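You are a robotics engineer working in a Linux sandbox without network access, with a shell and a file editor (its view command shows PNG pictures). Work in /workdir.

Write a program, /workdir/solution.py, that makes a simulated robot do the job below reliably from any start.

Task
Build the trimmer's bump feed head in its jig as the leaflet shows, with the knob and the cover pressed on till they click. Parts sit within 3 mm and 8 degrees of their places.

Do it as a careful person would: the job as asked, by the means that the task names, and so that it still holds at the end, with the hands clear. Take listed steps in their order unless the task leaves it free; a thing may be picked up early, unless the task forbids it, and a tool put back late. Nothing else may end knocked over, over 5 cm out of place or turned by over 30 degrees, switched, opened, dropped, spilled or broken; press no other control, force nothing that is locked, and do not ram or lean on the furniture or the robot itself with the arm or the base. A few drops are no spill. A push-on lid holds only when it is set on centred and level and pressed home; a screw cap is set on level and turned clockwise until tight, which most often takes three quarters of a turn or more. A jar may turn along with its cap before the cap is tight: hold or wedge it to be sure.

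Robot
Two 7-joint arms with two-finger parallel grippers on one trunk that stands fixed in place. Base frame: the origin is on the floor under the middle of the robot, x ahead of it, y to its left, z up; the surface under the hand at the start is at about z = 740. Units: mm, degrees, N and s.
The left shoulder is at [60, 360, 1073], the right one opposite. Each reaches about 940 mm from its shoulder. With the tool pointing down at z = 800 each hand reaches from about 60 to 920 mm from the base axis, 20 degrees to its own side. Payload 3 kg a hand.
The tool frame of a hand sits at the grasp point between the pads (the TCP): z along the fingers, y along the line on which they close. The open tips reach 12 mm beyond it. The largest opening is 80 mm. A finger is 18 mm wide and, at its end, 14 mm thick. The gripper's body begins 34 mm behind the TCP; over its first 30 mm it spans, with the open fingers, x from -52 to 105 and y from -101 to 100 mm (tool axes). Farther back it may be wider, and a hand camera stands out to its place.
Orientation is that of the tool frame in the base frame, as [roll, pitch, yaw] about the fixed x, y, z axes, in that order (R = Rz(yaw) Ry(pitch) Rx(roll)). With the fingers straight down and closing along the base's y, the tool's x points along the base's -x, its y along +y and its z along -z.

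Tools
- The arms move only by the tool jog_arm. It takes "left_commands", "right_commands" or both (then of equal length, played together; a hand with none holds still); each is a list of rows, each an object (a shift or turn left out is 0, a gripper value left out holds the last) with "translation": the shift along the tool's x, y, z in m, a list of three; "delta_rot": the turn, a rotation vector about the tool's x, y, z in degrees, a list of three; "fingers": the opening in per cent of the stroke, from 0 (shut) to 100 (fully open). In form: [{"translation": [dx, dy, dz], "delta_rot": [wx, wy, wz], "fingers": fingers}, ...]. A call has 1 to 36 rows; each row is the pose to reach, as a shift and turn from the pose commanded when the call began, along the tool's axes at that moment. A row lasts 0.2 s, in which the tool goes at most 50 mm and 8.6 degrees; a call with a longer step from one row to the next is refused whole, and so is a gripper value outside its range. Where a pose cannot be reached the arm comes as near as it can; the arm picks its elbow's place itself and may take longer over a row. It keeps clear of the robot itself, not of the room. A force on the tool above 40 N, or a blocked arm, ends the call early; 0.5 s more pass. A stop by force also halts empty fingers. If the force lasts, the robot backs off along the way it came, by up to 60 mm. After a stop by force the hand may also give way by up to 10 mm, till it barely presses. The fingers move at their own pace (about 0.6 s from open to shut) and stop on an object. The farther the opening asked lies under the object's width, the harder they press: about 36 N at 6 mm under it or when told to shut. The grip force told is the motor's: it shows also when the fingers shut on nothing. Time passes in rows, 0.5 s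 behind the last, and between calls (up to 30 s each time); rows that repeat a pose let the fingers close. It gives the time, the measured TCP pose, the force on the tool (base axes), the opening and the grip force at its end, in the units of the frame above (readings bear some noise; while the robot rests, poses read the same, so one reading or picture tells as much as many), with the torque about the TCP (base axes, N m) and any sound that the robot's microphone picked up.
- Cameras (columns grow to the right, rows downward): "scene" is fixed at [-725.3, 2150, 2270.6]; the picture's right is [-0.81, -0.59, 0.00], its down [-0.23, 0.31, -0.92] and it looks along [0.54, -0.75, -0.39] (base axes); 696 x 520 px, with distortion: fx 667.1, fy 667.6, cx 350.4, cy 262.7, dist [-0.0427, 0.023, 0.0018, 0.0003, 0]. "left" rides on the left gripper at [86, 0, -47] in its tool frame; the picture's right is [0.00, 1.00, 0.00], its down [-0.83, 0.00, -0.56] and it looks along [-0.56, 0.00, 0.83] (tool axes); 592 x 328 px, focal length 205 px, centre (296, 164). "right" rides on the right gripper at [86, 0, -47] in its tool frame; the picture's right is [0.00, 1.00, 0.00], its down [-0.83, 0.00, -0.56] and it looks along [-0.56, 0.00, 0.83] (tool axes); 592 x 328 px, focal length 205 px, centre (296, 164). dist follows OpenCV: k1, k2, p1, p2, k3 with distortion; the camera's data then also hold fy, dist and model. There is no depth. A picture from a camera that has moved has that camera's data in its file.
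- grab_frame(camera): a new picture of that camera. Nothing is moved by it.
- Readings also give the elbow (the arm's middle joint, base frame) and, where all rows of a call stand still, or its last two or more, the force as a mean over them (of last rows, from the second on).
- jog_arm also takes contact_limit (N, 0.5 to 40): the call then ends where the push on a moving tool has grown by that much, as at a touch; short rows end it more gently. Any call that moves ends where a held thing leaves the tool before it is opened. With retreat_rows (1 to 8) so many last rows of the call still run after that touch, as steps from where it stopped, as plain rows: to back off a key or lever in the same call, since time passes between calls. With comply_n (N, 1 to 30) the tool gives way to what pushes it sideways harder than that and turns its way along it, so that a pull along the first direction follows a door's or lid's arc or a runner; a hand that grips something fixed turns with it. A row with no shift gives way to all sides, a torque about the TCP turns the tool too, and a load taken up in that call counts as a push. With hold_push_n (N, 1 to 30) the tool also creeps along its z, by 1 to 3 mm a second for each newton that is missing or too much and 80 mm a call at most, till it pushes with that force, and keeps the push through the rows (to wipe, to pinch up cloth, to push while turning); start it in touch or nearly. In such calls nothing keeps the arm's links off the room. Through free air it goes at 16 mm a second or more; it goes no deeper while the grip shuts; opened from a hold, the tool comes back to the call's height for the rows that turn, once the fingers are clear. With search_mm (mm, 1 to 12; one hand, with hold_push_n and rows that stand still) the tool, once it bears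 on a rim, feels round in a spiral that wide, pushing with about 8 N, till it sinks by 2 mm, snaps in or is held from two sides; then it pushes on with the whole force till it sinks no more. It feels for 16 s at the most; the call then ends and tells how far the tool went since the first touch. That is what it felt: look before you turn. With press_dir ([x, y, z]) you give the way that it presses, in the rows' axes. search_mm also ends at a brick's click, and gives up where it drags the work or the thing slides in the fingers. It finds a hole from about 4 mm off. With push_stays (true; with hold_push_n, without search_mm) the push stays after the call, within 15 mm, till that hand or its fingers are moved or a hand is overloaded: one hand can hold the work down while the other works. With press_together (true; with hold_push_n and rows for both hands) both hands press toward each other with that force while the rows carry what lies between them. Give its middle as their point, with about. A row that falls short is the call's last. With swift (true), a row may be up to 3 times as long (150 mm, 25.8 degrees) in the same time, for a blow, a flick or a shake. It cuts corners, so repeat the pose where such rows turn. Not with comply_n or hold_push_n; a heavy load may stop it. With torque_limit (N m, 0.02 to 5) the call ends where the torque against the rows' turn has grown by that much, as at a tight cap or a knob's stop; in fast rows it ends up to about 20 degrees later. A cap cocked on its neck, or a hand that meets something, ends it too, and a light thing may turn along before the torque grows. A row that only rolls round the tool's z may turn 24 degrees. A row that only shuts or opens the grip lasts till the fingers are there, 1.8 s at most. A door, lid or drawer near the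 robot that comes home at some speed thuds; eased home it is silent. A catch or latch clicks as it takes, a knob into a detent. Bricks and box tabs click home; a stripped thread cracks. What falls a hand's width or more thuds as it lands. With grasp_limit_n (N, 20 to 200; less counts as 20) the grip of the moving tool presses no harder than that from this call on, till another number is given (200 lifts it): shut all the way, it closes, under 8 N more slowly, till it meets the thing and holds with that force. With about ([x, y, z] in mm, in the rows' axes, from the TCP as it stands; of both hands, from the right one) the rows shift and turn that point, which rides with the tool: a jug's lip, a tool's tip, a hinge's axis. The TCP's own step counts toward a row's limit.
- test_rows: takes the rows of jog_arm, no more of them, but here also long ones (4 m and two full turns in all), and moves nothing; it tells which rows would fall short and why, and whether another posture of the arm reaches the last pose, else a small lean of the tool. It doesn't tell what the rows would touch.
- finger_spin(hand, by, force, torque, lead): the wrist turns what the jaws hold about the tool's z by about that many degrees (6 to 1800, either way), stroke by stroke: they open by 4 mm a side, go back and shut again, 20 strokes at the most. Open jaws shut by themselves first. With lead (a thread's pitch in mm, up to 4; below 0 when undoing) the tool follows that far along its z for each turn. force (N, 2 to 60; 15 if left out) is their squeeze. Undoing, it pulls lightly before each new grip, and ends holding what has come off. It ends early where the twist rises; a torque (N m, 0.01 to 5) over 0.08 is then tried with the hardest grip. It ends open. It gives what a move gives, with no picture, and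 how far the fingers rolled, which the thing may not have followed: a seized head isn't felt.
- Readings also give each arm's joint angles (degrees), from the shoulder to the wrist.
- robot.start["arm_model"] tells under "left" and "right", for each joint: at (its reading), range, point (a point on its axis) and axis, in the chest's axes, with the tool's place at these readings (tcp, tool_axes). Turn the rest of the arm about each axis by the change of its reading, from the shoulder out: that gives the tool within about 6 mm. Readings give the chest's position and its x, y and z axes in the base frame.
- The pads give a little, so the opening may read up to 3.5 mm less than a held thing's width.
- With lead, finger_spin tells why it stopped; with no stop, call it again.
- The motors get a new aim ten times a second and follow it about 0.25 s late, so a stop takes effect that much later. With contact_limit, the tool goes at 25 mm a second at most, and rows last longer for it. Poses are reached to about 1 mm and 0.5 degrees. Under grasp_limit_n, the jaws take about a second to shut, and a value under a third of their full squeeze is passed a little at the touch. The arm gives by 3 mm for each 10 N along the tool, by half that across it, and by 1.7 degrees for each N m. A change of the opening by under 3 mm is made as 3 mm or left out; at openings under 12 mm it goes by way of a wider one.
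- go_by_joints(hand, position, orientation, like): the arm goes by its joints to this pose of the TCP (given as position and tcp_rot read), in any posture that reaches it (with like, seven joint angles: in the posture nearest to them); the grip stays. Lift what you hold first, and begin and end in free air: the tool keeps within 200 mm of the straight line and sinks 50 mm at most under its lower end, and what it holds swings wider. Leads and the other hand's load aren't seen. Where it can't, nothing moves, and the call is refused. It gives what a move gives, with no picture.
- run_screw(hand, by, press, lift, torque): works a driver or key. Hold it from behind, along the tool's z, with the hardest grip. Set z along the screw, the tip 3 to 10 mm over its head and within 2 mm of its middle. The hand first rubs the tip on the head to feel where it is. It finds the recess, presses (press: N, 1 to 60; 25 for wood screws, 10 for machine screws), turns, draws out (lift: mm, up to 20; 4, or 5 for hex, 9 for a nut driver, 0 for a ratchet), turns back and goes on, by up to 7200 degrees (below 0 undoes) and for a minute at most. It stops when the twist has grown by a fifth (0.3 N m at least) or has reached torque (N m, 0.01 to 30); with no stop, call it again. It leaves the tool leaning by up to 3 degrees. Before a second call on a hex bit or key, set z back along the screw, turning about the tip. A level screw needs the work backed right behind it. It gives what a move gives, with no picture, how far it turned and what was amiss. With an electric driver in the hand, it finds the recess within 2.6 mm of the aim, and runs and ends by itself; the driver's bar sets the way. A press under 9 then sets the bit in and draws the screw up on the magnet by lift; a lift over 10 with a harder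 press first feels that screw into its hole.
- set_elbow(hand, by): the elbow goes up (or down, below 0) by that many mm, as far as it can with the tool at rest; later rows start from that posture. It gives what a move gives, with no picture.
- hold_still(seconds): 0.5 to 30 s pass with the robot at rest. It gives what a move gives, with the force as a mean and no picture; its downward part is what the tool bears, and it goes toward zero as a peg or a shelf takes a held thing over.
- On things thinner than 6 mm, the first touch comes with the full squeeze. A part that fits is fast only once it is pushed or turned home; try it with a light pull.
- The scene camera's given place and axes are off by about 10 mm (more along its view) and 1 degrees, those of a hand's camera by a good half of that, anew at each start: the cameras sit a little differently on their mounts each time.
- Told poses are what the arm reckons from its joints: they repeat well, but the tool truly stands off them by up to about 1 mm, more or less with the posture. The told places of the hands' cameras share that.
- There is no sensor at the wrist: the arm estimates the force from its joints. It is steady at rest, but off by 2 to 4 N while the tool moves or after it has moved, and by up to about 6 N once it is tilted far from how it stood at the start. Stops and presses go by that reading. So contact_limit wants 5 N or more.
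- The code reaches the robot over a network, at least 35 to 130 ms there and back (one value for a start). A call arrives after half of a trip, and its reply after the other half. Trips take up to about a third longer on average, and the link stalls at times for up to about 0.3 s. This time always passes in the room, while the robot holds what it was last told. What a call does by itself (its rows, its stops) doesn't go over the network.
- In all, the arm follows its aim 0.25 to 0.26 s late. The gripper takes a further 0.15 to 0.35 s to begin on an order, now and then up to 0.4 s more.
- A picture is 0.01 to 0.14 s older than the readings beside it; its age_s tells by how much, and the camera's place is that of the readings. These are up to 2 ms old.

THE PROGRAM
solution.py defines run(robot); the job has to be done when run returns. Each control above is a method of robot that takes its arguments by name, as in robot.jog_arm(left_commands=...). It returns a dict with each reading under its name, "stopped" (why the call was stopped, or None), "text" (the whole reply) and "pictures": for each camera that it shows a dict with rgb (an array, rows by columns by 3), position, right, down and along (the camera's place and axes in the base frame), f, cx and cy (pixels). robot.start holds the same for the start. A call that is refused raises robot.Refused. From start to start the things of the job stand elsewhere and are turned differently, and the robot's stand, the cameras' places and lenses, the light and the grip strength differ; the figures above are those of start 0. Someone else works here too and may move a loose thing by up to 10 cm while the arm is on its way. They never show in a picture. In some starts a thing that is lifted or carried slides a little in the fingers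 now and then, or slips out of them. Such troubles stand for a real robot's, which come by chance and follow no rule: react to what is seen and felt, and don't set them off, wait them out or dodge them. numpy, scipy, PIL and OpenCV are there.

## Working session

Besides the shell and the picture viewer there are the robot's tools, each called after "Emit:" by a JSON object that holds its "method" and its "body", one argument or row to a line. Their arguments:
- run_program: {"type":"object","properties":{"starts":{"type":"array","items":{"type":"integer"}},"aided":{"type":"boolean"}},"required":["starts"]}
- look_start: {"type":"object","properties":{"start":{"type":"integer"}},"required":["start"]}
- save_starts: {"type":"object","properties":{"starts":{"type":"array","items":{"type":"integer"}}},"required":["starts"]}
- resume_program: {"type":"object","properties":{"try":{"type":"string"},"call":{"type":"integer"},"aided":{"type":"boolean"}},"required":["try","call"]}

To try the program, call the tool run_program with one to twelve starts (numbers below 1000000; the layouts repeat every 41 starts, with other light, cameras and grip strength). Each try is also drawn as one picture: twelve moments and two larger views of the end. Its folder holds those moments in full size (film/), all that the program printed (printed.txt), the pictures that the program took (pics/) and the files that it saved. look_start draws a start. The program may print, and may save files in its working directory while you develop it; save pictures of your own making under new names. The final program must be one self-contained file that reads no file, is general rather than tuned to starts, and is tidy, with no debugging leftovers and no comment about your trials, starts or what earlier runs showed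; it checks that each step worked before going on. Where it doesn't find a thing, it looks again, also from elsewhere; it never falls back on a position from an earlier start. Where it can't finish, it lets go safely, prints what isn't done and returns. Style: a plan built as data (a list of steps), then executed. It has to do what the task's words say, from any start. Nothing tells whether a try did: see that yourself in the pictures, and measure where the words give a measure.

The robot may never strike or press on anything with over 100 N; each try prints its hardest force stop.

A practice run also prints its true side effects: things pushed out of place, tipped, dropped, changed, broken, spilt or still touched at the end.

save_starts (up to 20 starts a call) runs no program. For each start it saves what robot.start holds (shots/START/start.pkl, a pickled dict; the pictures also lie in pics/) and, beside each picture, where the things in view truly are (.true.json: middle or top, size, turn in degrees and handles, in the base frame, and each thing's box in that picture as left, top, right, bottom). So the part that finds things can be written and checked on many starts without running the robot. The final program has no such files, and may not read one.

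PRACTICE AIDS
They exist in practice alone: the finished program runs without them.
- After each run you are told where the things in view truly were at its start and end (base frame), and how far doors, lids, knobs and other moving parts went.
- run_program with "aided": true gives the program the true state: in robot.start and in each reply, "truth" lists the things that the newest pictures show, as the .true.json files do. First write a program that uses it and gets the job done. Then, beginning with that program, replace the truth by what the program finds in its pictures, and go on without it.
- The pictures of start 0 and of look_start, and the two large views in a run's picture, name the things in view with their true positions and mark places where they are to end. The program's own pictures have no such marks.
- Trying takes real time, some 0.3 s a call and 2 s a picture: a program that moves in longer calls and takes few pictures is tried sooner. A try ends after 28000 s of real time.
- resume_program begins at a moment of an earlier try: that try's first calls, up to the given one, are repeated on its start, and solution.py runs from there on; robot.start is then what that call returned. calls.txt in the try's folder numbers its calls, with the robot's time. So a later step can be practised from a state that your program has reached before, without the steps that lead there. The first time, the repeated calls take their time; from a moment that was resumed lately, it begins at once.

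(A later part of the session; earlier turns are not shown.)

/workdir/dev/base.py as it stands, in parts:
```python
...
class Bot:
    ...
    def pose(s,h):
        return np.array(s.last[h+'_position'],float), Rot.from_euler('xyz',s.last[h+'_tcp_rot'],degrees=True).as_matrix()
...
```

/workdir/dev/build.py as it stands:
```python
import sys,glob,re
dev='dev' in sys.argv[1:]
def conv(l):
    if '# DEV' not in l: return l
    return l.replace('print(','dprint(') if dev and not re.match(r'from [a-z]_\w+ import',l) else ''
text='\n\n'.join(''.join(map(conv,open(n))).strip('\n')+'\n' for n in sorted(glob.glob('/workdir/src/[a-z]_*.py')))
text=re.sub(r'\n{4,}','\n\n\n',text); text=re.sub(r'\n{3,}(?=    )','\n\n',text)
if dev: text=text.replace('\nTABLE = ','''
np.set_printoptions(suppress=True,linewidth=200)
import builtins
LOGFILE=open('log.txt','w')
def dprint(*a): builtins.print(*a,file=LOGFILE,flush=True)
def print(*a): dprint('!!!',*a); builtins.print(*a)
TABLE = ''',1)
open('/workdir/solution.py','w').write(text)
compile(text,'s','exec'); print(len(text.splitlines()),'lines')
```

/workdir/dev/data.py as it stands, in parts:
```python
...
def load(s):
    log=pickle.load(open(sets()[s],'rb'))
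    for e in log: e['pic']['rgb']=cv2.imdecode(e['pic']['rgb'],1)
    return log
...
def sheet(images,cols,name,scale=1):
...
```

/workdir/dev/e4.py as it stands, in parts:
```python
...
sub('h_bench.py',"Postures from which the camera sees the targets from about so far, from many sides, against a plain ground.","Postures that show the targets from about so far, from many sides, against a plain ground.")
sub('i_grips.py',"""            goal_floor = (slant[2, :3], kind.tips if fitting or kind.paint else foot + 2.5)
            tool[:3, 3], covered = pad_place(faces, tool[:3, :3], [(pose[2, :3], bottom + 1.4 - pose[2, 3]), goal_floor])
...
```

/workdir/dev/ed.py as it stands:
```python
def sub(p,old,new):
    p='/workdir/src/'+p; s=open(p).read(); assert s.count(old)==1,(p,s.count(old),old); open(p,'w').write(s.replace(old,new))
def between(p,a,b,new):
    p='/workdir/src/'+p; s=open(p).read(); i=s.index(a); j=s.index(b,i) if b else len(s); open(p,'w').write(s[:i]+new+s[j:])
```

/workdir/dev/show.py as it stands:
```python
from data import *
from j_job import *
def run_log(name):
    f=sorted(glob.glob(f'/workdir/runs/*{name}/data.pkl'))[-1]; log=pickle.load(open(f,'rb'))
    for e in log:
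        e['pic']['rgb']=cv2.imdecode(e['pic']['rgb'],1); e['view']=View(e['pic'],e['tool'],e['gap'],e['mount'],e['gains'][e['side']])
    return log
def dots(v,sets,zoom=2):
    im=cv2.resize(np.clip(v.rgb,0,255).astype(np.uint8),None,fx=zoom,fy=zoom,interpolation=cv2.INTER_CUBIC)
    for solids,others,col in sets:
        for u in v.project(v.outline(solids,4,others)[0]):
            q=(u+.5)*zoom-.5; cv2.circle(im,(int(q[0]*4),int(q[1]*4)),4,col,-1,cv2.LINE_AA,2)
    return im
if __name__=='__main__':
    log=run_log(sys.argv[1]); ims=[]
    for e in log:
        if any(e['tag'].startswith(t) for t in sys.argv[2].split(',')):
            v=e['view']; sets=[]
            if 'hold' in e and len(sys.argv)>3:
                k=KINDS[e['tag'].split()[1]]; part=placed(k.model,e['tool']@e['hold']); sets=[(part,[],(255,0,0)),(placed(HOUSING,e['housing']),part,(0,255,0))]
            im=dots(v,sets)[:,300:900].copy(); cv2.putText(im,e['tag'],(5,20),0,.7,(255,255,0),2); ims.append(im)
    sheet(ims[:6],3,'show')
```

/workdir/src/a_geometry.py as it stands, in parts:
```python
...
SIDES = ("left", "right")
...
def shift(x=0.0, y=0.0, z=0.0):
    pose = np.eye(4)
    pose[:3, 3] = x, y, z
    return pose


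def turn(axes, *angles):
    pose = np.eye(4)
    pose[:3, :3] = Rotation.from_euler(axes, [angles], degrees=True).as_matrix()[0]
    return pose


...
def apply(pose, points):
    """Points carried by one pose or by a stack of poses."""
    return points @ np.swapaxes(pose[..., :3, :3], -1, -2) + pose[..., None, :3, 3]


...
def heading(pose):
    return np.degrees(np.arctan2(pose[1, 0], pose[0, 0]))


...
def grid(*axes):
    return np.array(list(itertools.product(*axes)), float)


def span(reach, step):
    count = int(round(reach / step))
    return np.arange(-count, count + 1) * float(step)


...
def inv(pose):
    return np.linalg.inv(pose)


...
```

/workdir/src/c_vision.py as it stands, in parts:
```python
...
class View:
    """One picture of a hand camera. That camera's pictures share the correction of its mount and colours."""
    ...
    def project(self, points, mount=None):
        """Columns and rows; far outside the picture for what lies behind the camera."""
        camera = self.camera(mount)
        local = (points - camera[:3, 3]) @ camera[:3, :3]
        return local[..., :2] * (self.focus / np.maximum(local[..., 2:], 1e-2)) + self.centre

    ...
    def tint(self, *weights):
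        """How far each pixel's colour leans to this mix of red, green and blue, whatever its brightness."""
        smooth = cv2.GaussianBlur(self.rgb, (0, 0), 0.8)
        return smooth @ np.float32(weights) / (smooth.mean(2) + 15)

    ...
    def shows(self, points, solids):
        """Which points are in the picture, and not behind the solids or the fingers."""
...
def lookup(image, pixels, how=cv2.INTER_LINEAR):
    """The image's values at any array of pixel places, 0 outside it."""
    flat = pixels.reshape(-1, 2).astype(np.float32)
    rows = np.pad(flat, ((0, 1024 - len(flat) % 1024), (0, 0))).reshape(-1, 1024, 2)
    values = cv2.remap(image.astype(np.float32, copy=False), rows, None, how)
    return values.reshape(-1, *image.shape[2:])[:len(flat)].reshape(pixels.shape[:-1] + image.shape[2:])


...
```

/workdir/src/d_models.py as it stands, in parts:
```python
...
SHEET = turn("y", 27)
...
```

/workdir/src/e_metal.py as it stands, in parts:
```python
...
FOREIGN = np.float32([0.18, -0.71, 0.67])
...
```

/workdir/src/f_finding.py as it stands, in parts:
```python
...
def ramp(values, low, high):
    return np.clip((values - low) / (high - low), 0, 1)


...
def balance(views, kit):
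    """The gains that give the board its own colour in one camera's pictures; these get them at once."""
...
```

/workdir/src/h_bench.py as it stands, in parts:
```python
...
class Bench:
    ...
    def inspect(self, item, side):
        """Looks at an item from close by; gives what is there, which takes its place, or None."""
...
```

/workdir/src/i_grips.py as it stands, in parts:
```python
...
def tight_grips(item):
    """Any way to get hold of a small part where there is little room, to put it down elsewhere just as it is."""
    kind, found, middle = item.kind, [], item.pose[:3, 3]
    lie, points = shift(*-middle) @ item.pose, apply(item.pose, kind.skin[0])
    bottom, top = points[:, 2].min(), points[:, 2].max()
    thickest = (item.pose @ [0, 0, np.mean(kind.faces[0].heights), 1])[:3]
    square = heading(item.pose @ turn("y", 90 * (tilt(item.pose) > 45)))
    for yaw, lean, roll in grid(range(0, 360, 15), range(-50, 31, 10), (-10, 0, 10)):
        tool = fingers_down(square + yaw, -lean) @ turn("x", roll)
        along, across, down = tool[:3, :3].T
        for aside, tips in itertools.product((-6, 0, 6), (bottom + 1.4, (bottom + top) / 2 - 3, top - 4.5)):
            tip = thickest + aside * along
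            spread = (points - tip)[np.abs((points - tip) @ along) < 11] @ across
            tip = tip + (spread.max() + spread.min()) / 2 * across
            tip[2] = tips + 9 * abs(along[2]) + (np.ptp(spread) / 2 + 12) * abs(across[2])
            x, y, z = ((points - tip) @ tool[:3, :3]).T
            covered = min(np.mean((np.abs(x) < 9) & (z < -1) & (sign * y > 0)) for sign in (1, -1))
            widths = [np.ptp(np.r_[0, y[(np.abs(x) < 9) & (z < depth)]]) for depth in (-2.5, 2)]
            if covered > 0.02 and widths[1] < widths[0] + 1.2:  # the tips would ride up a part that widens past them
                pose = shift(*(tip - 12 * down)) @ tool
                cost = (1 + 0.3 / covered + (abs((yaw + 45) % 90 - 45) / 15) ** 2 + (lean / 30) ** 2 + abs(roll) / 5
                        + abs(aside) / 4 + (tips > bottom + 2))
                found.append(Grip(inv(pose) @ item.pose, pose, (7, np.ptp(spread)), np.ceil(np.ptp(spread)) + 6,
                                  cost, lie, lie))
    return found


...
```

```bash
cd /workdir && cat src/f_finding.py src/d_models.py
```

```text
from e_metal import *  # DEV


# ---------------------------------------------------------------- finding the kit and what stands round it

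WOOD = np.array([168, 140, 103])


def chart(frame, xs, ys, z):
    """A level sheet of cells, rows along the frame's x and columns along its y."""
    return apply(frame, grid(xs, ys, [z])).reshape(len(xs), len(ys), 3)


def ramp(values, low, high):
    return np.clip((values - low) / (high - low), 0, 1)


def greenness(view):
    return ramp(view.tint(-1, 1, 0), -0.03, 0.1)


def find_kit(views):
    """The kit's pose: its board is a plain oblong in the green top, with the housing near its middle."""
    step, best = 5, []
    cells = chart(shift(600), span(550, step), span(650, step), TABLE + 10)
    green, seen = top_map(views, [greenness(view) for view in views], [1 - view.blocked for view in views], cells)
    green = ((2 * green - 1) * (seen > 0.5)).astype(np.float32)
    patch = chart(np.eye(4), span(290, step), span(290, step), 0)
    for yaw in range(0, 180, 4):
        outside = Solid("box", BOARD[0].size, -500, 500, turn("z", yaw)).distance(patch)
        rim, inside = (outside > 4) & (outside < 24), (outside < -4) & (outside > -30)
        match = cv2.filter2D(green, -1, np.float32(rim / rim.sum() - inside / inside.sum()))
        best.append((match.max(), yaw, cells.reshape(-1, 3)[match.argmax()]))
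    match, yaw, (x, y, _) = max(best, key=lambda entry: entry[0])
    board = fit(views, BOARD, shift(x, y, TABLE) @ turn("z", yaw) @ shift(-20), FLAT, (10, 8, 6, 4))
    ends = [board, board @ shift(40) @ turn("z", 180)]
    quality, kit = scan(views, HOUSING[:1], ends, grid(span(12, 2), span(12, 2), [0]))[0]
    print('kit', round(match, 2), round(quality, 2))  # DEV
    if match < 0.9 or quality < 0.2:
        raise Trouble("the board with the housing is not in sight")
    return min(ends, key=lambda end: np.abs(end - kit).max())


def find_table(views, kit):
    """The outline of the green top round the kit, a little inside its edge."""
    cells = chart(kit @ shift(-70), span(330, 5), span(520, 5), 0)
    green, seen = top_map(views, [greenness(view) for view in views], [1 - view.blocked for view in views], cells)
    top = (green > 0.7) & (seen > 0.5) | (distance(placed(BOARD, kit), cells) < 25)
    labels, _ = ndimage.label(ndimage.binary_erosion(top, np.ones((5, 5))))
    return cv2.convexHull(np.float32(cells[labels == np.bincount(labels[labels > 0]).argmax()][:, :2]))[:, 0]


def within(outline, points):
    """Which points lie over a convex outline."""
    sides, ways = np.roll(outline, -1, 0) - outline, points[..., None, :2] - outline
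    return np.all(sides[:, 0] * ways[..., 1] - sides[:, 1] * ways[..., 0] >= 0, -1)


def balance(views, kit):
    """The gains that give the board its own colour in one camera's pictures; these get them at once."""
    wood = apply(kit @ BOARD[0].pose, grid(span(80, 8), span(220, 8), [6]))
    colours = np.vstack([lookup(view.rgb, view.project(wood[view.shows(wood, [])])) for view in views])
    gain = WOOD / np.median(colours, 0) if len(colours) > 50 else np.ones(3)
    for view in views:
        view.rgb *= np.float32(gain)
    return gain


def calibrate(views, kit, others):
    """Corrects one camera's mount by its views of the kit; gives how well the kit then fits, and its pose."""
    mount, tries = views[0].mount, []
    for guess in ((0, 0, 0), (0, 0, -14), (0, 0, 14), *grid((-5, 5), (-5, 5), (-14, 14))):
        mount[:] = *guess, 0, 0, 0
        pose = fit(views, BOARD, kit, FLAT, (20, 14, 10), others, mount)
        pose = fit(views, BOARD + HOUSING[:1], pose, FLAT, (10, 8, 6, 4), others, mount)
        pose = fit(views, BOARD + HOUSING, pose, RAISED, (4, 3, 2, 1.5), others, mount)
        tries.append((score(views[-4:], HOUSING, pose, others), pose, mount.copy()))
        if tries[-1][0] > 0.45:
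            break
    quality, pose, mount[:] = max(tries, key=lambda entry: entry[0])
    print('tries', np.round([t[0] for t in tries], 2))  # DEV
    return quality, pose


def find_leaflet(views, kit):
    """The leaflet's pose: where a sheet behind the board is white just inside its edges and not outside."""
    whites = [ramp(view.tint(*FOREIGN), 0.05, 0.09) * ramp(view.rgb.min(2), 70, 110) for view in views]

    def border(inset):
        foot = grid([0], span(200, 10), [inset]) if inset > 0 else grid([inset], span(200, 10), [0]) @ SHEET[:3, :3]
        return apply(SHEET, np.vstack([foot, grid([0], (inset - 210, 210 - inset), np.arange(15, 290, 15))]))

    pose = kit @ shift(190)
    for reach, step in (((70, 60, 12), 6), ((8, 8, 2), 2)):
        poses = np.array([pose @ shift(x, y) @ turn("z", yaw)
                          for x, y, yaw in grid(span(reach[0], step), span(reach[1], step), span(reach[2], step / 3))])
        inner, outer = (top_map(views, whites, [1 - view.blocked for view in views], apply(poses, border(inset)))
                        for inset in (step + 1, -step - 1))
        weights = np.minimum(inner[1], outer[1])
        match = ((inner[0] - outer[0]) * weights).sum(1) / (weights.sum(1) + 20)
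        pose = poses[match.argmax()]
    print('leaflet', round(match.max(), 2))  # DEV
    if match.max() < 0.2:
        raise Trouble("the leaflet is not in sight")
    return pose @ shift(-5)  # its foot lies in its own shade


def find_cloth(views, kit):
    """Stepped solids round each heap of orange cloth beside the board."""
    step, heaps = 4, []
    cells = chart(np.eye(4), span(300, step), span(600, step), 10)
    orange, _ = top_map(views, [ramp(view.tint(1, 0, -1), 0.55, 0.7) for view in views],
                        [1 - view.blocked for view in views], apply(kit, cells))
    cloth = (orange > 0.6) & (distance(BOARD, cells) > 30)
    labels, count = ndimage.label(ndimage.binary_opening(cloth, np.ones((4, 4))))
    for label in range(1, count + 1):
        foot = cells[labels == label][:, :2]
        if len(foot) * step ** 2 > 5000:
            middle, half = (foot.max(0) + foot.min(0)) / 2, np.ptp(foot, axis=0) / 2
            heaps += [Solid("box", np.maximum(half - inset, 50), 0, height, kit @ shift(*middle))
                      for inset, height in ((0, 65), (25, 100), (45, 132))]
    return heaps
from c_vision import *  # DEV


# ---------------------------------------------------------------- the kit

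def rounds(*sizes, at=np.eye(4)):
    return [Solid("round", radius, z0, z1, at) for radius, z0, z1 in sizes]


def mirrored(size, z0, z1, x, y):
    return [Solid("box", size, z0, z1, shift(*at)) for at in {(x, y), (-x, y), (x, -y), (-x, -y)}]


# The kit's frame has its origin on the table under the housing, and x points to the leaflet.
BOARD = [Solid("box", (100, 240), 2, 14, shift(20))]
FIXTURES = [*rounds((34, 14, 30), (21, 30, 34), at=shift(50, -180)), *rounds((15.3, 14, 18), at=shift(-30, -105)),
            *rounds((8.2, 14, 36), at=shift(-35, 95)), *rounds((9, 14, 22), at=shift(65, 95)),
            *rounds((11.2, 14, 20), at=shift(55, 180)), Solid("box", (33, 33), 14, 26),
            *(Solid("box", (12.6, 7.6), 14, 17.3, shift(-35, y)) for y in (150, 205))]
HOUSING = [Solid("round", 46, 27, 58.5, bore=43, slit=13), *rounds((43, 28, 31), (9.5, 31, 40.3)),
           *mirrored((3.6, 1.4), 27, 58, 9.95, 44), *mirrored((6.35, 1.4), 27, 40.5, 0, 44),
           *mirrored((2.7, 1.4), 43, 57, 46.7, 12.2)]

# A part's frame has its origin in the part's middle, and the kit's axes once the part is fitted.
BOLT = [Solid("hexagon", 7.5, 5.5, 16), *rounds((3.9, -16, 5.5))]
EYELET = [*mirrored((9, 1.1), -9, 9.2, 0, 3.05), Solid("box", (6, 1.95), -9, 9),
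          *rounds((2.6, -4.15, 4.15), at=turn("x", 90))]
SPRING = [Solid("round", 12.5, -13, 13, bore=10.5)]
SPOOL = rounds((37, -18.3, -16.5), (34.7, -16.5, 1.7), (37, 1.7, 4.1), (17, 4.1, 18.2))
KNOB = rounds((26, -13.2, -10.4), (21.9, -10.4, 8.9), (19.5, 8.9, 12.8))
COVER = [Solid("round", 46, 1.2, 2.8, bore=23), Solid("round", 27.8, 2.8, 13.7, bore=23),
         *mirrored((1.45, 10.2), -13.5, 2.8, 47.75, 0)]

# The leaflet is a tent card; its frame has its origin at the middle of its front foot.
SHEET = turn("y", 27)
LEAFLET = [Solid("box", (2, 212), 0, 299, SHEET @ shift(1)),
           Solid("box", (2, 212), 0, 273, shift(193) @ turn("y", -12.5)),
           Solid("box", (25, 205), 0, 190, shift(135)), Solid("box", (96, 212), 0, 3, shift(97))]
```

```bash
cd /workdir && sed -n '1,/===== put the spring/p' runs/035_start2029/log.txt | cut -c1-190 | grep -v "peak\|made out\|move \|STOPPED\|^housing\|confirm"; cd dev; python3 - <<'E'
from show import *
log=run_log('035_start2022')
ims=[np.clip(e['view'].rgb,0,255).astype(np.uint8) for e in log if e['tag']=='over'][:9]
sheet(ims,3,'show')
E
```

```text
[0 t0] ===== put the bolt into its socket
kit 1.66 0.38
leaflet 0.29
tries [0.53]
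calibrated right [ 3.8  0.3 -6.7 -0.1 -0.4 -0.3] [704.3  20.5 739.4] -180.0 0.53
tries [0.54]
calibrated left [ 5.2  0.2 -3.1  0.6  0.1  0.1] [706.   20.4 740.3] -180.0 0.54
leaflet 0.38
[74 t139] prepared bolt right fit 2.8 tool [180.   5. -12.] TRUE-est [ 0.8 -0.6  0.9] yaw 19.0 tilt 0 (est yaw 48.0 tilt 0.0)
[80 t154] gripped 12.3 off [-0.5 -0.4  0.4] TRUE-est [0.8 0.4 0.9] yaw 19.0 tilt 2 (est yaw 48.0 tilt 0.0)
!!! To put the bolt into its socket, it tries again: the right arm did not get where it was sent: stopped (right hand): the held thing left the tool; the commanded pose is now the measured o
[124 t243] prepared bolt right stage 17.2 tool [180.   0.  13.] TRUE-est [ 1.2 -0.4  0.8] yaw -75.0 tilt 83 (est yaw -166.8 tilt 83.0)
[130 t271] gripped 31.5 off [0.3 0.3 0.6] TRUE-est [ 1.2 -0.1  0.8] yaw -75.0 tilt 83 (est yaw -166.8 tilt 83.0)
!!! To put the bolt into its socket, it tries again: the right arm did not get where it was sent: stopped (right hand): the held thing left the tool; the commanded pose is now the measured o
[175 t363] prepared bolt right stage 17.9 tool [180.   0.  -8.] TRUE-est [ 1.  -0.2  0.8] yaw -11.0 tilt 83 (est yaw 172.2 tilt 83.0)
[181 t384] gripped 31.2 off [ 0.1 -0.9 -0.2] TRUE-est [1.  0.8 0.8] yaw -11.0 tilt 83 (est yaw 172.2 tilt 83.0)
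!!! To put the bolt into its socket, it tries again: the right arm did not get where it was sent: stopped (right hand): the held thing left the tool; the commanded pose is now the measured o
[228 t482] prepared bolt right drag 15.6 tool [ 180.  -10. -150.] TRUE-est [ 0.4 -0.3  0.8] yaw -61.0 tilt 83 (est yaw 122.2 tilt 83.0)
[234 t522] on it [-0.2, -0.6, 8.3] [606.7 -88.8 776.8] TRUE-est [ 0.4 -0.3  0.8] yaw -61.0 tilt 83 (est yaw 122.2 tilt 83.0)
[235 t523] dragged [0.8, 3.7, 7.0] [592.7 -73.7 776.9] TRUE-est [ 7.7 -3.2  0.8] yaw 138.0 tilt 82 (est yaw 122.2 tilt 83.0)
[242 t531] prepared bolt right stage 20.0 tool [180.   0. 132.] TRUE-est [ 1.2 -0.   0.8] yaw 137.0 tilt 83 (est yaw 132.2 tilt 83.0)
[248 t558] gripped 31.2 off [ 0.5 -0.7 -0.2] TRUE-est [ 0.2 -0.8  0.8] yaw 136.0 tilt 83 (est yaw 132.2 tilt 83.0)
!!! To put the bolt into its socket, it tries again: the right arm did not get where it was sent: stopped (right hand): the held thing left the tool; the commanded pose is now the measured o
[290 t645] prepared bolt right stage 12.0 tool [180.  28.   7.] TRUE-est [0.8 0.3 0.8] yaw 101.0 tilt 83 (est yaw 96.8 tilt 83.0)
[297 t665] gripped 13.8 off [-0.1 -0.2 -0.5] TRUE-est [0.8 0.1 0.8] yaw 101.0 tilt 83 (est yaw 96.8 tilt 83.0)
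[303 t677] put down -1.2 TRUE-est [ 1.  -1.4 -0.3] yaw -90.0 tilt 0 (est yaw -120.0 tilt 0.0)
[305 t680] let go TRUE-est [-0.  -0.4 -0.3] yaw -90.0 tilt 0 (est yaw -120.0 tilt 0.0)
[311 t687] prepared bolt right fit 2.3 tool [180.   0.   1.] TRUE-est [0.4 0.1 0.6] yaw -90.0 tilt 0 (est yaw 1.0 tilt 0.0)
[318 t705] gripped 12.0 off [ 0.3  0.4 -0.4] TRUE-est [0.6 0.1 0.6] yaw -90.0 tilt 1 (est yaw 1.0 tilt 0.0)
[322 t710] in hand -0.2 TRUE-est [ 1.2 -0.4  0.3] yaw -91.0 tilt 1 (est yaw 0.3 tilt 0.1)
[322 t710]     TRUE-est [ 0.8 -0.7  0.7] yaw 90.0 tilt 0 (est yaw -179.9 tilt 0.0)
[324 t715]    sunk 0.2 off [0.3 0.4] TRUE-est [ 0.5 -0.1  0.4] yaw -91.0 tilt 0 (est yaw -0.2 tilt 0.4)
[329 t722] pressed 0.8 TRUE-est [0.8 0.3 0.6] yaw -91.0 tilt 0 (est yaw 0.1 tilt 0.0)
[330 t724] ===== put an eyelet into the left slot
[337 t734] prepared eyelet right stage 17.7 tool [-180.   10. -176.] TRUE-est [0.8 0.6 0.8] yaw -11.0 tilt 90 (est yaw 168.8 tilt 90.0)
!!! To put an eyelet into the left slot, it tries again: the eyelet is no longer where it was.
[384 t833] prepared eyelet right stage 17.3 tool [180. -20.  -7.] TRUE-est [ 0.4 -0.8  0.8] yaw 135.0 tilt 90 (est yaw -6.8 tilt 90.0)
[390 t855] gripped 17.4 off [-0.6  0.7  0.6] TRUE-est [ 0.4 -0.8  0.8] yaw -160.0 tilt 90 (est yaw -6.8 tilt 90.0)
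[394 t864] put down -1.1 TRUE-est [-0.  -0.4 -0.5] yaw 165.0 tilt 90 (est yaw -126.8 tilt 90.0)
[396 t867] let go TRUE-est [-0.  -0.4 -0.5] yaw -171.0 tilt 90 (est yaw -126.8 tilt 90.0)
[402 t873] prepared eyelet right stage 36.4 tool [-180.  -10. -127.] TRUE-est [ 0.7 -0.2  0.5] yaw -171.0 tilt 90 (est yaw 143.0 tilt 90.0)
[408 t896] gripped 17.4 off [-0.5  0.5  0.3] TRUE-est [0.7 0.6 0.5] yaw -20.0 tilt 90 (est yaw 143.0 tilt 90.0)
[412 t902] put down -0.8 TRUE-est [ 1.   0.6 -0.5] yaw -98.0 tilt 90 (est yaw 113.0 tilt 90.0)
[414 t905] let go TRUE-est [ 1.   0.6 -0.5] yaw -171.0 tilt 90 (est yaw 113.0 tilt 90.0)
[420 t911] prepared eyelet right stage 15.8 tool [180.  28.  22.] TRUE-est [1.8 0.2 0.5] yaw -171.0 tilt 90 (est yaw 112.5 tilt 90.0)
[428 t934] gripped 17.4 off [-0.2 -1.  -0.4] TRUE-est [0.8 1.2 0.5] yaw -117.0 tilt 90 (est yaw 112.5 tilt 90.0)
[434 t948] put down -1.5 TRUE-est [-0.   0.6  0.2] yaw -119.0 tilt 165 (est yaw 150.0 tilt 15.0)
[436 t950] let go None
[444 t962] prepared eyelet right fit 2.6 tool [180.   5. 151.] None
[451 t978] gripped 7.8 off [0.4 0.7 0.1] TRUE-est [ 0.9 -0.1  0.9] yaw -119.0 tilt 179 (est yaw 151.0 tilt 0.0)
[454 t982] in hand 0.7 TRUE-est [ 0.3 -0.8  1.1] yaw -90.0 tilt 179 (est yaw 180.0 tilt 0.2)
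[454 t982]     TRUE-est [ 0.  -0.2  0.7] yaw 90.0 tilt 0 (est yaw -180.0 tilt 0.0)
[456 t987]    sunk 0.1 off [-0.  0.] TRUE-est [ 1.  -0.9  0.5] yaw -90.0 tilt 179 (est yaw -180.0 tilt 0.2)
[461 t994] pressed 0.5 TRUE-est [1.  0.  0.6] yaw -90.0 tilt 180 (est yaw -180.0 tilt 0.0)
[462 t996] ===== put an eyelet into the right slot
[475 t1019] survey False
[516 t1100] prepared eyelet right fit 2.2 tool [180.   0. 165.] TRUE-est [ 0.6 -0.6  0.6] yaw -105.0 tilt 0 (est yaw 165.0 tilt 0.0)
[522 t1113] gripped 7.8 off [ 0.5  0.6 -0.3] TRUE-est [0.8 0.4 0.6] yaw -104.0 tilt 0 (est yaw 165.0 tilt 0.0)
[527 t1121] in hand -0.1 TRUE-est [-0.6  0.4  0.1] yaw 90.0 tilt 0 (est yaw -0.1 tilt 0.0)
[527 t1121]     TRUE-est [ 0.5 -0.3  0.7] yaw 91.0 tilt 0 (est yaw -179.2 tilt 0.0)
[529 t1125]    sunk 0.0 off [0.5 0.5] TRUE-est [-0.4  0.   0.6] yaw 91.0 tilt 0 (est yaw 0.8 tilt 0.1)
[534 t1132] pressed 0.3 TRUE-est [0.1 0.5 0.6] yaw 91.0 tilt 0 (est yaw 0.8 tilt 0.0)
[535 t1134] ===== put the spring over the boss
```

View /workdir/pics/show.png

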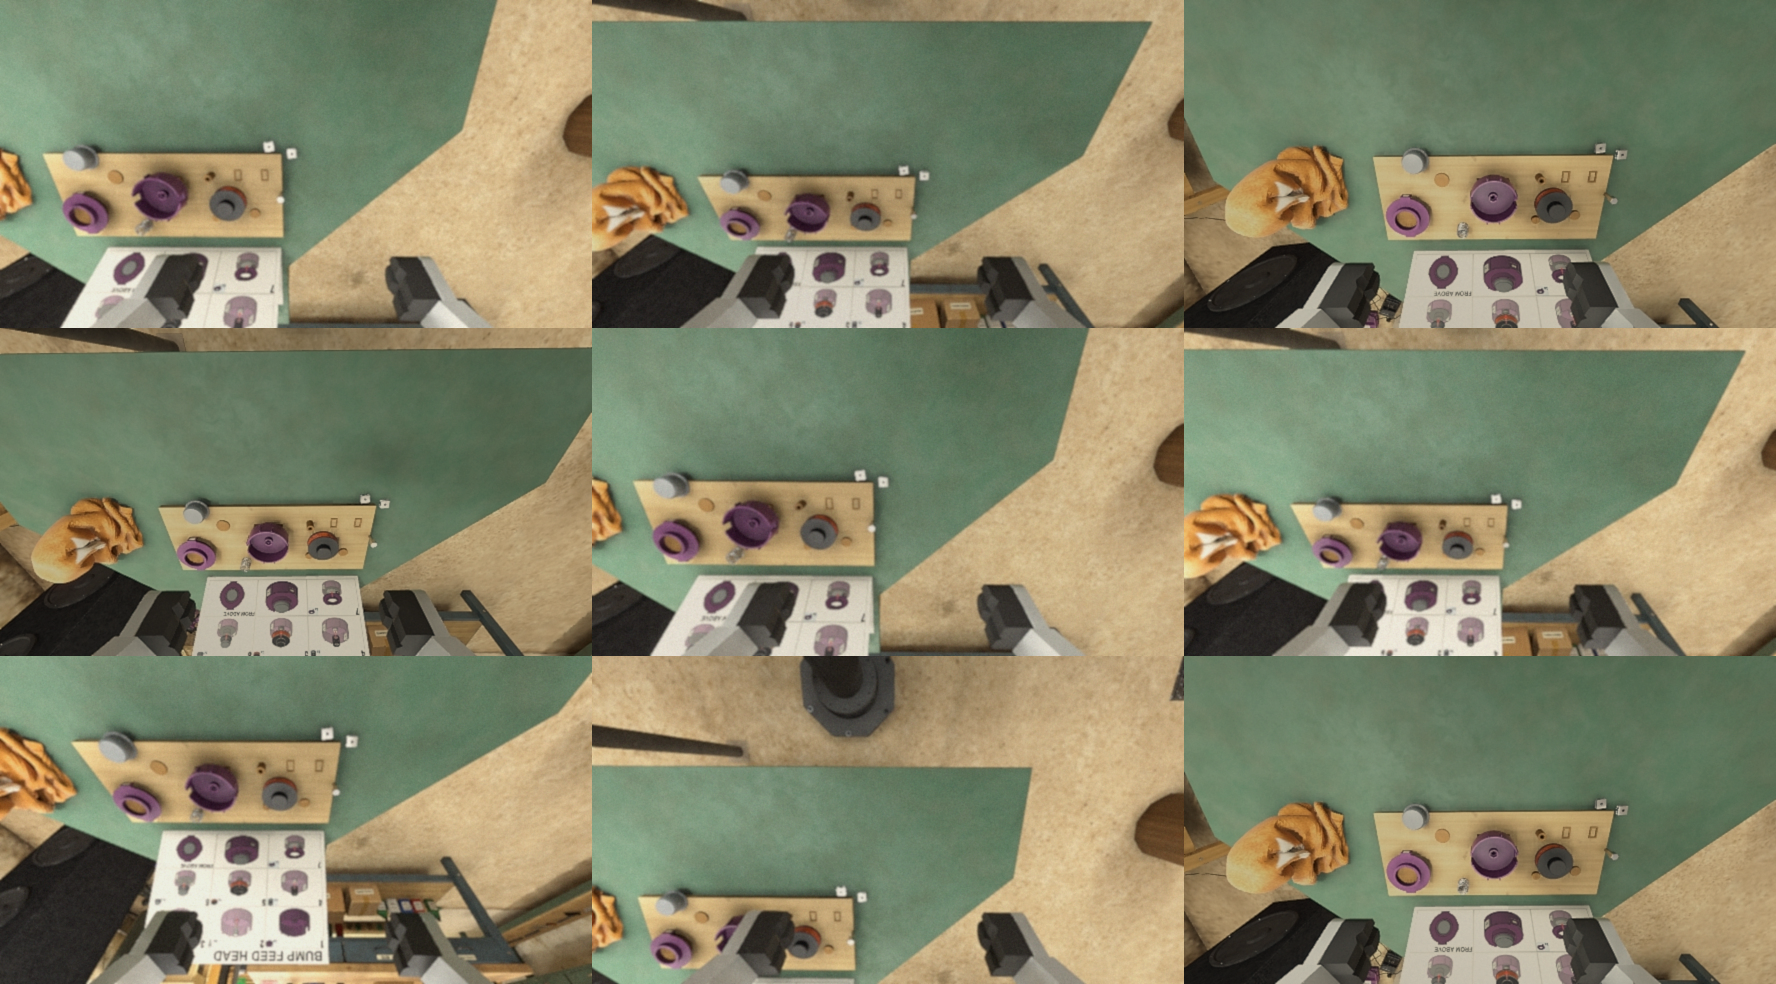

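```bash
cd /workdir && sed -n 1,75p src/c_vision.py; grep -h "^leaflet" runs/03[2-5]*/log.txt | awk '{printf "%s ", $2}'; echo; grep -h "^kit" runs/03[2-5]*/log.txt | awk '{printf "%s/%s ", $2,$3}'; ls runs | cut -c1-3 | uniq -c | tail -14 | tr '\n' ' '
```

```text
from b_motion import *  # DEV


# ---------------------------------------------------------------- pictures

class View:
    """One picture of a hand camera. That camera's pictures share the correction of its mount and colours."""

    def __init__(self, picture, tool, opening, mount, gain=1.0):
        self.rgb = np.asarray(picture["rgb"], np.float32) * np.float32(gain)
        self.told = shift(*picture["position"])
        self.told[:3, :3] = Rotation.from_matrix(np.c_[picture["right"], picture["down"], picture["along"]]).as_matrix()
        self.focus, self.centre = picture["f"], np.array([picture["cx"], picture["cy"]]) - 0.5
        self.tool, self.mount = tool, mount
        self.fingers = placed(finger_solids(opening), tool)
        self.fields = {}
        self.blocked = self.covered([], 3).astype(np.float32)

    def from_hand(self, squash):
        """The same picture in the tool's frame, for a thing that the fingers squash to this share of its width."""
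        view = copy.copy(self)
        view.told = np.diag([1, squash, 1, 1]) @ inv(self.tool) @ self.told
        view.fingers, view.tool = placed(self.fingers, inv(self.tool)), np.eye(4)
        return view

    def past(self, solids):
        """The same picture without what these solids hide."""
        view = copy.copy(self)
        view.blocked = self.covered(solids, 2).astype(np.float32)
        return view

    def camera(self, mount=None):
        return self.told @ nudge(np.eye(4), self.mount if mount is None else mount)

    def eye(self):
        return self.camera()[:3, 3]

    def pixel(self, point):
        """The width of a pixel at that point."""
        return max((point - self.eye()) @ self.told[:3, 2], 30) / self.focus

    def project(self, points, mount=None):
        """Columns and rows; far outside the picture for what lies behind the camera."""
        camera = self.camera(mount)
        local = (points - camera[:3, 3]) @ camera[:3, :3]
        return local[..., :2] * (self.focus / np.maximum(local[..., 2:], 1e-2)) + self.centre

    def covered(self, solids, grow):
        """The pixels that the solids or the fingers take up."""
        mask = np.zeros(self.rgb.shape[:2], np.uint8)
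        for solid in [*solids, *self.fingers]:
            points = solid.edges(max(solid.extent.max() / 12, 1))[0]
            pixels = self.project(np.vstack([points, solid.corners()]) if solid.kind == "box" else points)
            pixels = pixels[np.abs(pixels).max(1) < 4000]
            if len(pixels) > 2:
                cv2.fillConvexPoly(mask, cv2.convexHull(np.round(pixels).astype(np.int32)), 1)
        return cv2.dilate(mask, cv2.getStructuringElement(cv2.MORPH_ELLIPSE, (2 * grow + 1,) * 2)) > 0

    def tint(self, *weights):
        """How far each pixel's colour leans to this mix of red, green and blue, whatever its brightness."""
        smooth = cv2.GaussianBlur(self.rgb, (0, 0), 0.8)
        return smooth @ np.float32(weights) / (smooth.mean(2) + 15)

    def edge_field(self, blur):
        """Edge direction as a doubled angle, near 1 in length on a clear edge and near 0 on a plain surface."""
        if blur not in self.fields:
            smooth = np.log(cv2.GaussianBlur(self.rgb, (0, 0), blur) + 30)
            across, down = (cv2.Sobel(smooth, cv2.CV_32F, *order, scale=1 / 8) for order in ((1, 0), (0, 1)))
            energy = (across ** 2 + down ** 2).sum(2)
            floor = 6 * np.percentile(energy, 30) + 0.0004 / blur ** 2
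            ridge = cv2.dilate(energy, np.ones((2 * int(blur + 0.5) + 1,) * 2, np.uint8))
            doubled = np.dstack([(across ** 2 - down ** 2).sum(2), 2 * (across * down).sum(2)])
            self.fields[blur] = doubled / (ridge + floor)[..., None]
        return self.fields[blur]

0.46 0.67 0.56 0.5 0.45 0.47 0.39 0.55 0.52 0.61 0.57 0.58 0.25 0.33 0.41 0.47 0.43 0.46 0.42 0.62 0.38 0.4 0.39 0.44 0.46 0.62 0.32 0.31 0.2 0.23 0.32 0.4 0.66 0.64 0.61 0.55 0.45 0.39 0.46 0.28 0.49 0.31 0.58 0.29 0.38 0.3 0.53 0.36 0.52 0.41 0.55 
1.53/0.47 1.57/0.46 1.7/0.47 1.66/0.35 1.63/0.46 1.62/0.4 1.67/0.38 1.57/0.41 1.49/0.39 1.48/0.45 1.47/0.36 1.45/0.4 1.2/0.39 1.52/0.37 1.26/0.43 1.17/0.43 1.31/0.38 1.83/0.49 1.63/0.45 1.27/0.39 1.21/0.37 1.15/0.35 1.66/0.38 1.52/0.39 1.59/0.35 1.39/0.38       4 020      12 021      12 023       1 024      12 025       1 026       1 027       8 028       1 029       1 030       2 031      12 032       2 034      12 035 
```

```bash
cd /workdir && grep -n "FOREIGN =" -B2 -A3 src/*; sed -n '/^def top_map/,/^def /p' src/c_vision.py; cd dev; cat > t_leaf.py <<'E'
from show import *
import f_finding,os
np.set_printoptions(suppress=True,precision=2,linewidth=200)
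def case(d):
    log=run_log(d); over=[e for e in log if e['tag']=='over'][:4]
    T={}
    for e in log:
        for t in e['truth'] or []:
            if 'leaflet' in t['name'] or 'housing' in t['name']: T.setdefault(t['name'].split()[-1],t)
    for e in over: e['pic']['rgb']=e['pic']['rgb']
    allv=[e for e in log[:32] if e['tag'] in('over','survey','housing')]
    return dict(over=[(e['pic'],e['tool'],e['gap'],e['side']) for e in over],all=[(e['pic'],e['tool'],e['gap'],e['mount'],e['gains'][e['side']]) for e in allv],T=T)
if __name__=='__main__':
    C={}
    for d in sorted(glob.glob('/workdir/runs/02[358]_*')+glob.glob('/workdir/runs/03[25]_*')):
        n=os.path.basename(d)
        try: c=case(n)
        except Exception as e: print(n,e); continue
        if len(c['over'])==4: C[n]=c
    pickle.dump(C,open('/tmp/leaf.pkl','wb')); print(len(C),sum('leaflet' in c['T'] for c in C.values()))
E
python3 t_leaf.py; ls -la /tmp/leaf.pkl
```

```text
src/e_metal.py-5-
src/e_metal.py-6-# Neither the green top nor wood, in light or shade, has any of this mix of red, green and blue; grey has.
src/e_metal.py:7:FOREIGN = np.float32([0.18, -0.71, 0.67])
src/e_metal.py-8-
src/e_metal.py-9-
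src/e_metal.py-10-def skin(solids, step):
def top_map(views, images, weights, cells):
    """The views' images laid on the cells and averaged, and the weight that each cell got."""
    total = count = 0
    for view, image, weight in zip(views, images, weights):
        pixels = view.project(cells)
        total, count = total + lookup(image * weight, pixels), count + lookup(weight, pixels)
    return total / np.maximum(count, 1e-3), count


# ---------------------------------------------------------------- fitting models to pictures

FLAT, RAISED, TILTING, ANY_WAY = (0, 1, 5), (0, 1, 2, 5), (0, 1, 2, 3, 4), range(6)
MOUNT_DOUBT = np.array([4, 4, 9, 0.6, 0.6, 0.6])


def score(views, model, pose, others=(), blur=1.0):
55 55
-rw-r--r-- 1 agent agent 781381283 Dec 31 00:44 /tmp/leaf.pkl
```

```bash
cd /workdir/dev; cat > t_leaf2.py <<'E'
from show import *
import f_finding,os,inspect
f_finding.print=lambda *a:None
np.set_printoptions(suppress=True,precision=2,linewidth=200)
C=pickle.load(open('/tmp/leaf.pkl','rb'))
def prep(c):
    views=[View(p,t,g,np.zeros(6)) for p,t,g,s in c['over']]
    H=c['T']['housing']; kit=shift(*H['centre'][:2],740)@turn('z',H['yaw']+90)
    for s in SIDES: balance([v for v,o in zip(views,c['over']) if o[3]==s],kit)
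    L=c['T']['leaflet']; return views,kit,shift(*L['centre'][:2],740)@turn('z',L['yaw']+90)@shift(-96.5)
if __name__=='__main__':
  for n,c in C.items():
    views,kit,L=prep(c)
    ins=apply(L@SHEET,grid([0],span(190,6),np.arange(15,120,6))); out=apply(L@SHEET,grid([0],(-260,-240,240,260),np.arange(15,200,6))); tab=apply(kit,grid([-150,-200],span(200,10),[0]))
    r=[]
    for P in (ins,out,tab):
        a=np.vstack([lookup(np.dstack([v.tint(*FOREIGN),v.rgb.min(2),v.tint(1,0,-1)]),v.project(P[v.shows(P,[])])) for v in views])
        if P is ins: a=a[a[:,1]>np.median(a[:,1])]
        r.append(np.percentile(a[:,0],[10,50,90])); r.append(np.median(a[:,1:],0))
    print(n[-9:],*r)
E
python3 t_leaf2.py | awk 'NR%3==0 || /2022|2027|2015|2017/'
```

```text
3_start13 [0.06 0.07 0.09] [201.7    0.12] [-0.05 -0.01  0.08] [75.38  0.37] [-0.06 -0.03 -0.01] [106.48   0.02]
3_start16 [0.07 0.08 0.1 ] [154.21   0.12] [-0.02  0.01  0.07] [93.16  0.29] [-0.03 -0.01  0.  ] [89.52 -0.01]
3_start19 [0.1  0.11 0.13] [184.37   0.08] [-0.03  0.01  0.07] [84.46  0.32] [-0.01 -0.    0.01] [86.85  0.  ]
3_start22 [0.08 0.09 0.1 ] [168.23   0.11] [-0.01  0.01  0.06] [103.41   0.3 ] [-0.02 -0.01  0.  ] [91.55 -0.  ]
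5_start27 [0.09 0.11 0.14] [170.69   0.01] [-0.01  0.01  0.06] [108.75   0.26] [-0.01 -0.    0.01] [94.17  0.01]
5_start30 [0.09 0.1  0.11] [171.76   0.08] [-0.03  0.01  0.08] [77.13  0.08] [-0.03 -0.    0.02] [101.1   0. ]
5_start33 [0.09 0.1  0.12] [201.45   0.06] [-0.05  0.    0.08] [96.63  0.35] [-0.04 -0.01  0.  ] [99.27  0.01]
5_start36 [0.08 0.09 0.1 ] [185.04   0.09] [-0.02  0.    0.07] [99.56  0.29] [-0.03 -0.01  0.  ] [102.22   0.01]
8_start39 [0.09 0.1  0.11] [180.31   0.1 ] [-0.01  0.01  0.07] [91.86  0.32] [-0.03 -0.    0.02] [94.59 -0.  ]
8_start49 [0.1  0.1  0.11] [154.68   0.09] [-0.01  0.02  0.09] [87.32  0.3 ] [-0.01  0.01  0.01] [91.87 -0.02]
start2009 [0.09 0.1  0.11] [188.18   0.09] [-0.02  0.01  0.08] [89.08  0.35] [-0.03 -0.    0.02] [92.75 -0.  ]
start2012 [0.09 0.1  0.11] [151.79   0.11] [-0.01  0.01  0.08] [89.15  0.32] [-0.02  0.    0.02] [90.27 -0.01]
start2015 [0.07 0.08 0.09] [194.22   0.14] [-0.03  0.01  0.08] [98.41  0.33] [-0.04 -0.01  0.  ] [104.08   0.01]
start2017 [0.08 0.09 0.11] [145.5    0.11] [-0.02  0.01  0.07] [88.93  0.16] [-0.02 -0.    0.01] [93.78  0.01]
start2018 [0.09 0.1  0.11] [161.28   0.08] [-0.01  0.01  0.09] [87.   0.2] [-0.01  0.    0.01] [91.98 -0.02]
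start2022 [0.07 0.08 0.1 ] [173.19   0.13] [-0.05 -0.    0.08] [99.28  0.28] [-0.04 -0.02 -0.  ] [103.09   0.03]
start2025 [0.08 0.08 0.11] [163.52   0.09] [-0.01  0.01  0.07] [91.43  0.12] [-0.02 -0.01  0.  ] [94.42 -0.02]
start2027 [0.08 0.09 0.1 ] [204.1    0.08] [-0.02  0.    0.07] [103.52   0.2 ] [-0.02 -0.01  0.  ] [100.77  -0.01]
start2028 [0.09 0.1  0.12] [176.8    0.09] [-0.03  0.    0.08] [100.6    0.24] [-0.02 -0.01  0.  ] [89.45  0.01]
start2031 [0.09 0.1  0.12] [159.88   0.09] [-0.01  0.01  0.05] [103.89   0.31] [-0.02 -0.01  0.01] [90.59  0.02]
```

```bash
cd /workdir/dev; cat > t_leaf3.py <<'E'
from t_leaf2 import *
src=inspect.getsource(f_finding.find_leaflet)
old="ramp(view.tint(*FOREIGN), 0.05, 0.09) * ramp(view.rgb.min(2), 70, 110)"
VAR=[old,"ramp(view.tint(*FOREIGN), 0.03, 0.07) * ramp(view.rgb.min(2), 80, 120)","ramp(view.tint(*FOREIGN), 0.02, 0.06) * ramp(view.rgb.min(2), 90, 130)","ramp(view.tint(*FOREIGN), 0.03, 0.07) * ramp(view.rgb.min(2), 70, 110)"]
fs=[]
for v in VAR:
    g=dict(vars(f_finding)); exec(src.replace(old,v).replace("    if match.max() < 0.2:","    return pose@shift(-5),match.max()\n    if 0:"),g); fs.append(g['find_leaflet'])
def one(n):
    c=C[n]; views,kit,L=prep(c); allv=[View(*a) for a in c['all']]; out=[]
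    for f in fs:
        for vs in (views,allv):
            p,m=f(vs,kit); d=inv(L)@p; out.append([m,d[0,3],d[1,3],heading(d)])
    return out
from multiprocessing import Pool
names=list(C)[::2]+[n for n in C if n[-4:] in('2022','2027','2015','2029')]
R=np.array(Pool(2).map(one,names))
for k in range(R.shape[1]): print(k//2,k%2,'match',np.percentile(R[:,k,0],[0,10,50]),'x',np.percentile(R[:,k,1],[0,10,50,90,100]),'y',np.percentile(R[:,k,2],[0,50,100]),'yaw',np.percentile(R[:,k,3],[0,50,100]))
E
time OMP_NUM_THREADS=1 timeout 570 python3 t_leaf3.py
```

```text
0 0 match [0.21 0.27 0.41] x [-17.36 -11.69   1.27  12.18  21.6 ] y [-6.84 -0.31 16.87] yaw [-1.67 -0.    2.  ]
0 1 match [0.29 0.33 0.5 ] x [-3.53 -2.55 -1.49  1.29  1.5 ] y [-2.01 -0.32  3.  ] yaw [-1.   -0.    0.67]
1 0 match [0.32 0.37 0.5 ] x [-19.36 -13.41  -1.01   7.39  17.62] y [-6.9   1.23 16.84] yaw [-3.33 -0.    2.67]
1 1 match [0.49 0.52 0.62] x [-3.82 -3.52 -1.78 -0.29  1.31] y [-1.39  0.    3.  ] yaw [-1.   -0.    0.67]
2 0 match [0.32 0.39 0.49] x [-19.33 -13.41  -1.01   7.39  17.62] y [-6.9   0.95 14.84] yaw [-3.33 -0.33  2.67]
2 1 match [0.44 0.47 0.6 ] x [-3.82 -3.52 -1.59  0.25  1.31] y [-1.41  0.    3.  ] yaw [-0.67 -0.    0.67]
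3 0 match [0.32 0.36 0.5 ] x [-19.36 -13.41  -1.34   7.4   17.62] y [-6.9   1.23 16.84] yaw [-1.   -0.    2.67]
3 1 match [0.53 0.55 0.64] x [-3.82 -3.53 -1.78 -0.5   1.31] y [-1.39  0.01  3.  ] yaw [-1.   -0.    0.67]
real	2m6.312s
user	3m42.968s
sys	0m19.372s
```

```bash
cd /workdir/dev && python3 - <<'E'
from ed import *
sub('f_finding.py','ramp(view.tint(*FOREIGN), 0.05, 0.09)','ramp(view.tint(*FOREIGN), 0.03, 0.07)')
sub('i_grips.py','''                        + abs(aside) / 4 + (tips > bottom + 2))''','''                        + abs(aside) / 4 + (tips > bottom + 2) + 8 * ramp(widths[0], 27, 30))''')
E
rm /tmp/leaf.pkl; cd .. && python3 dev/build.py && python3 dev/lint.py; python3 dev/build.py dev; sed -n '/^def tight_grips/,/^def tool_costs/p' src/i_grips.py; df -h /workdir | tail -1
```

```text
1932 lines
1996 lines
def tight_grips(item):
    """Any way to get hold of a small part where there is little room, to put it down elsewhere just as it is."""
    kind, found, middle = item.kind, [], item.pose[:3, 3]
    lie, points = shift(*-middle) @ item.pose, apply(item.pose, kind.skin[0])
    bottom, top = points[:, 2].min(), points[:, 2].max()
    thickest = (item.pose @ [0, 0, np.mean(kind.faces[0].heights), 1])[:3]
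    square = heading(item.pose @ turn("y", 90 * (tilt(item.pose) > 45)))
    for yaw, lean, roll in grid(range(0, 360, 15), range(-50, 31, 10), (-10, 0, 10)):
        tool = fingers_down(square + yaw, -lean) @ turn("x", roll)
        along, across, down = tool[:3, :3].T
        for aside, tips in itertools.product((-6, 0, 6), (bottom + 1.4, (bottom + top) / 2 - 3, top - 4.5)):
            tip = thickest + aside * along
            spread = (points - tip)[np.abs((points - tip) @ along) < 11] @ across
            tip = tip + (spread.max() + spread.min()) / 2 * across
            tip[2] = tips + 9 * abs(along[2]) + (np.ptp(spread) / 2 + 12) * abs(across[2])
            x, y, z = ((points - tip) @ tool[:3, :3]).T
            covered = min(np.mean((np.abs(x) < 9) & (z < -1) & (sign * y > 0)) for sign in (1, -1))
            widths = [np.ptp(np.r_[0, y[(np.abs(x) < 9) & (z < depth)]]) for depth in (-2.5, 2)]
            if covered > 0.02 and widths[1] < widths[0] + 1.2:  # the tips would ride up a part that widens past them
                pose = shift(*(tip - 12 * down)) @ tool
                cost = (1 + 0.3 / covered + (abs((yaw + 45) % 90 - 45) / 15) ** 2 + (lean / 30) ** 2 + abs(roll) / 5
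                        + abs(aside) / 4 + (tips > bottom + 2) + 8 * ramp(widths[0], 27, 30))
                found.append(Grip(inv(pose) @ item.pose, pose, (7, np.ptp(spread)), np.ceil(np.ptp(spread)) + 6,
                                  cost, lie, lie))
    return found


def tool_costs(bench, side, tools, openings, item):
/dev/vda        252G  5.7G   76G   7% /
```

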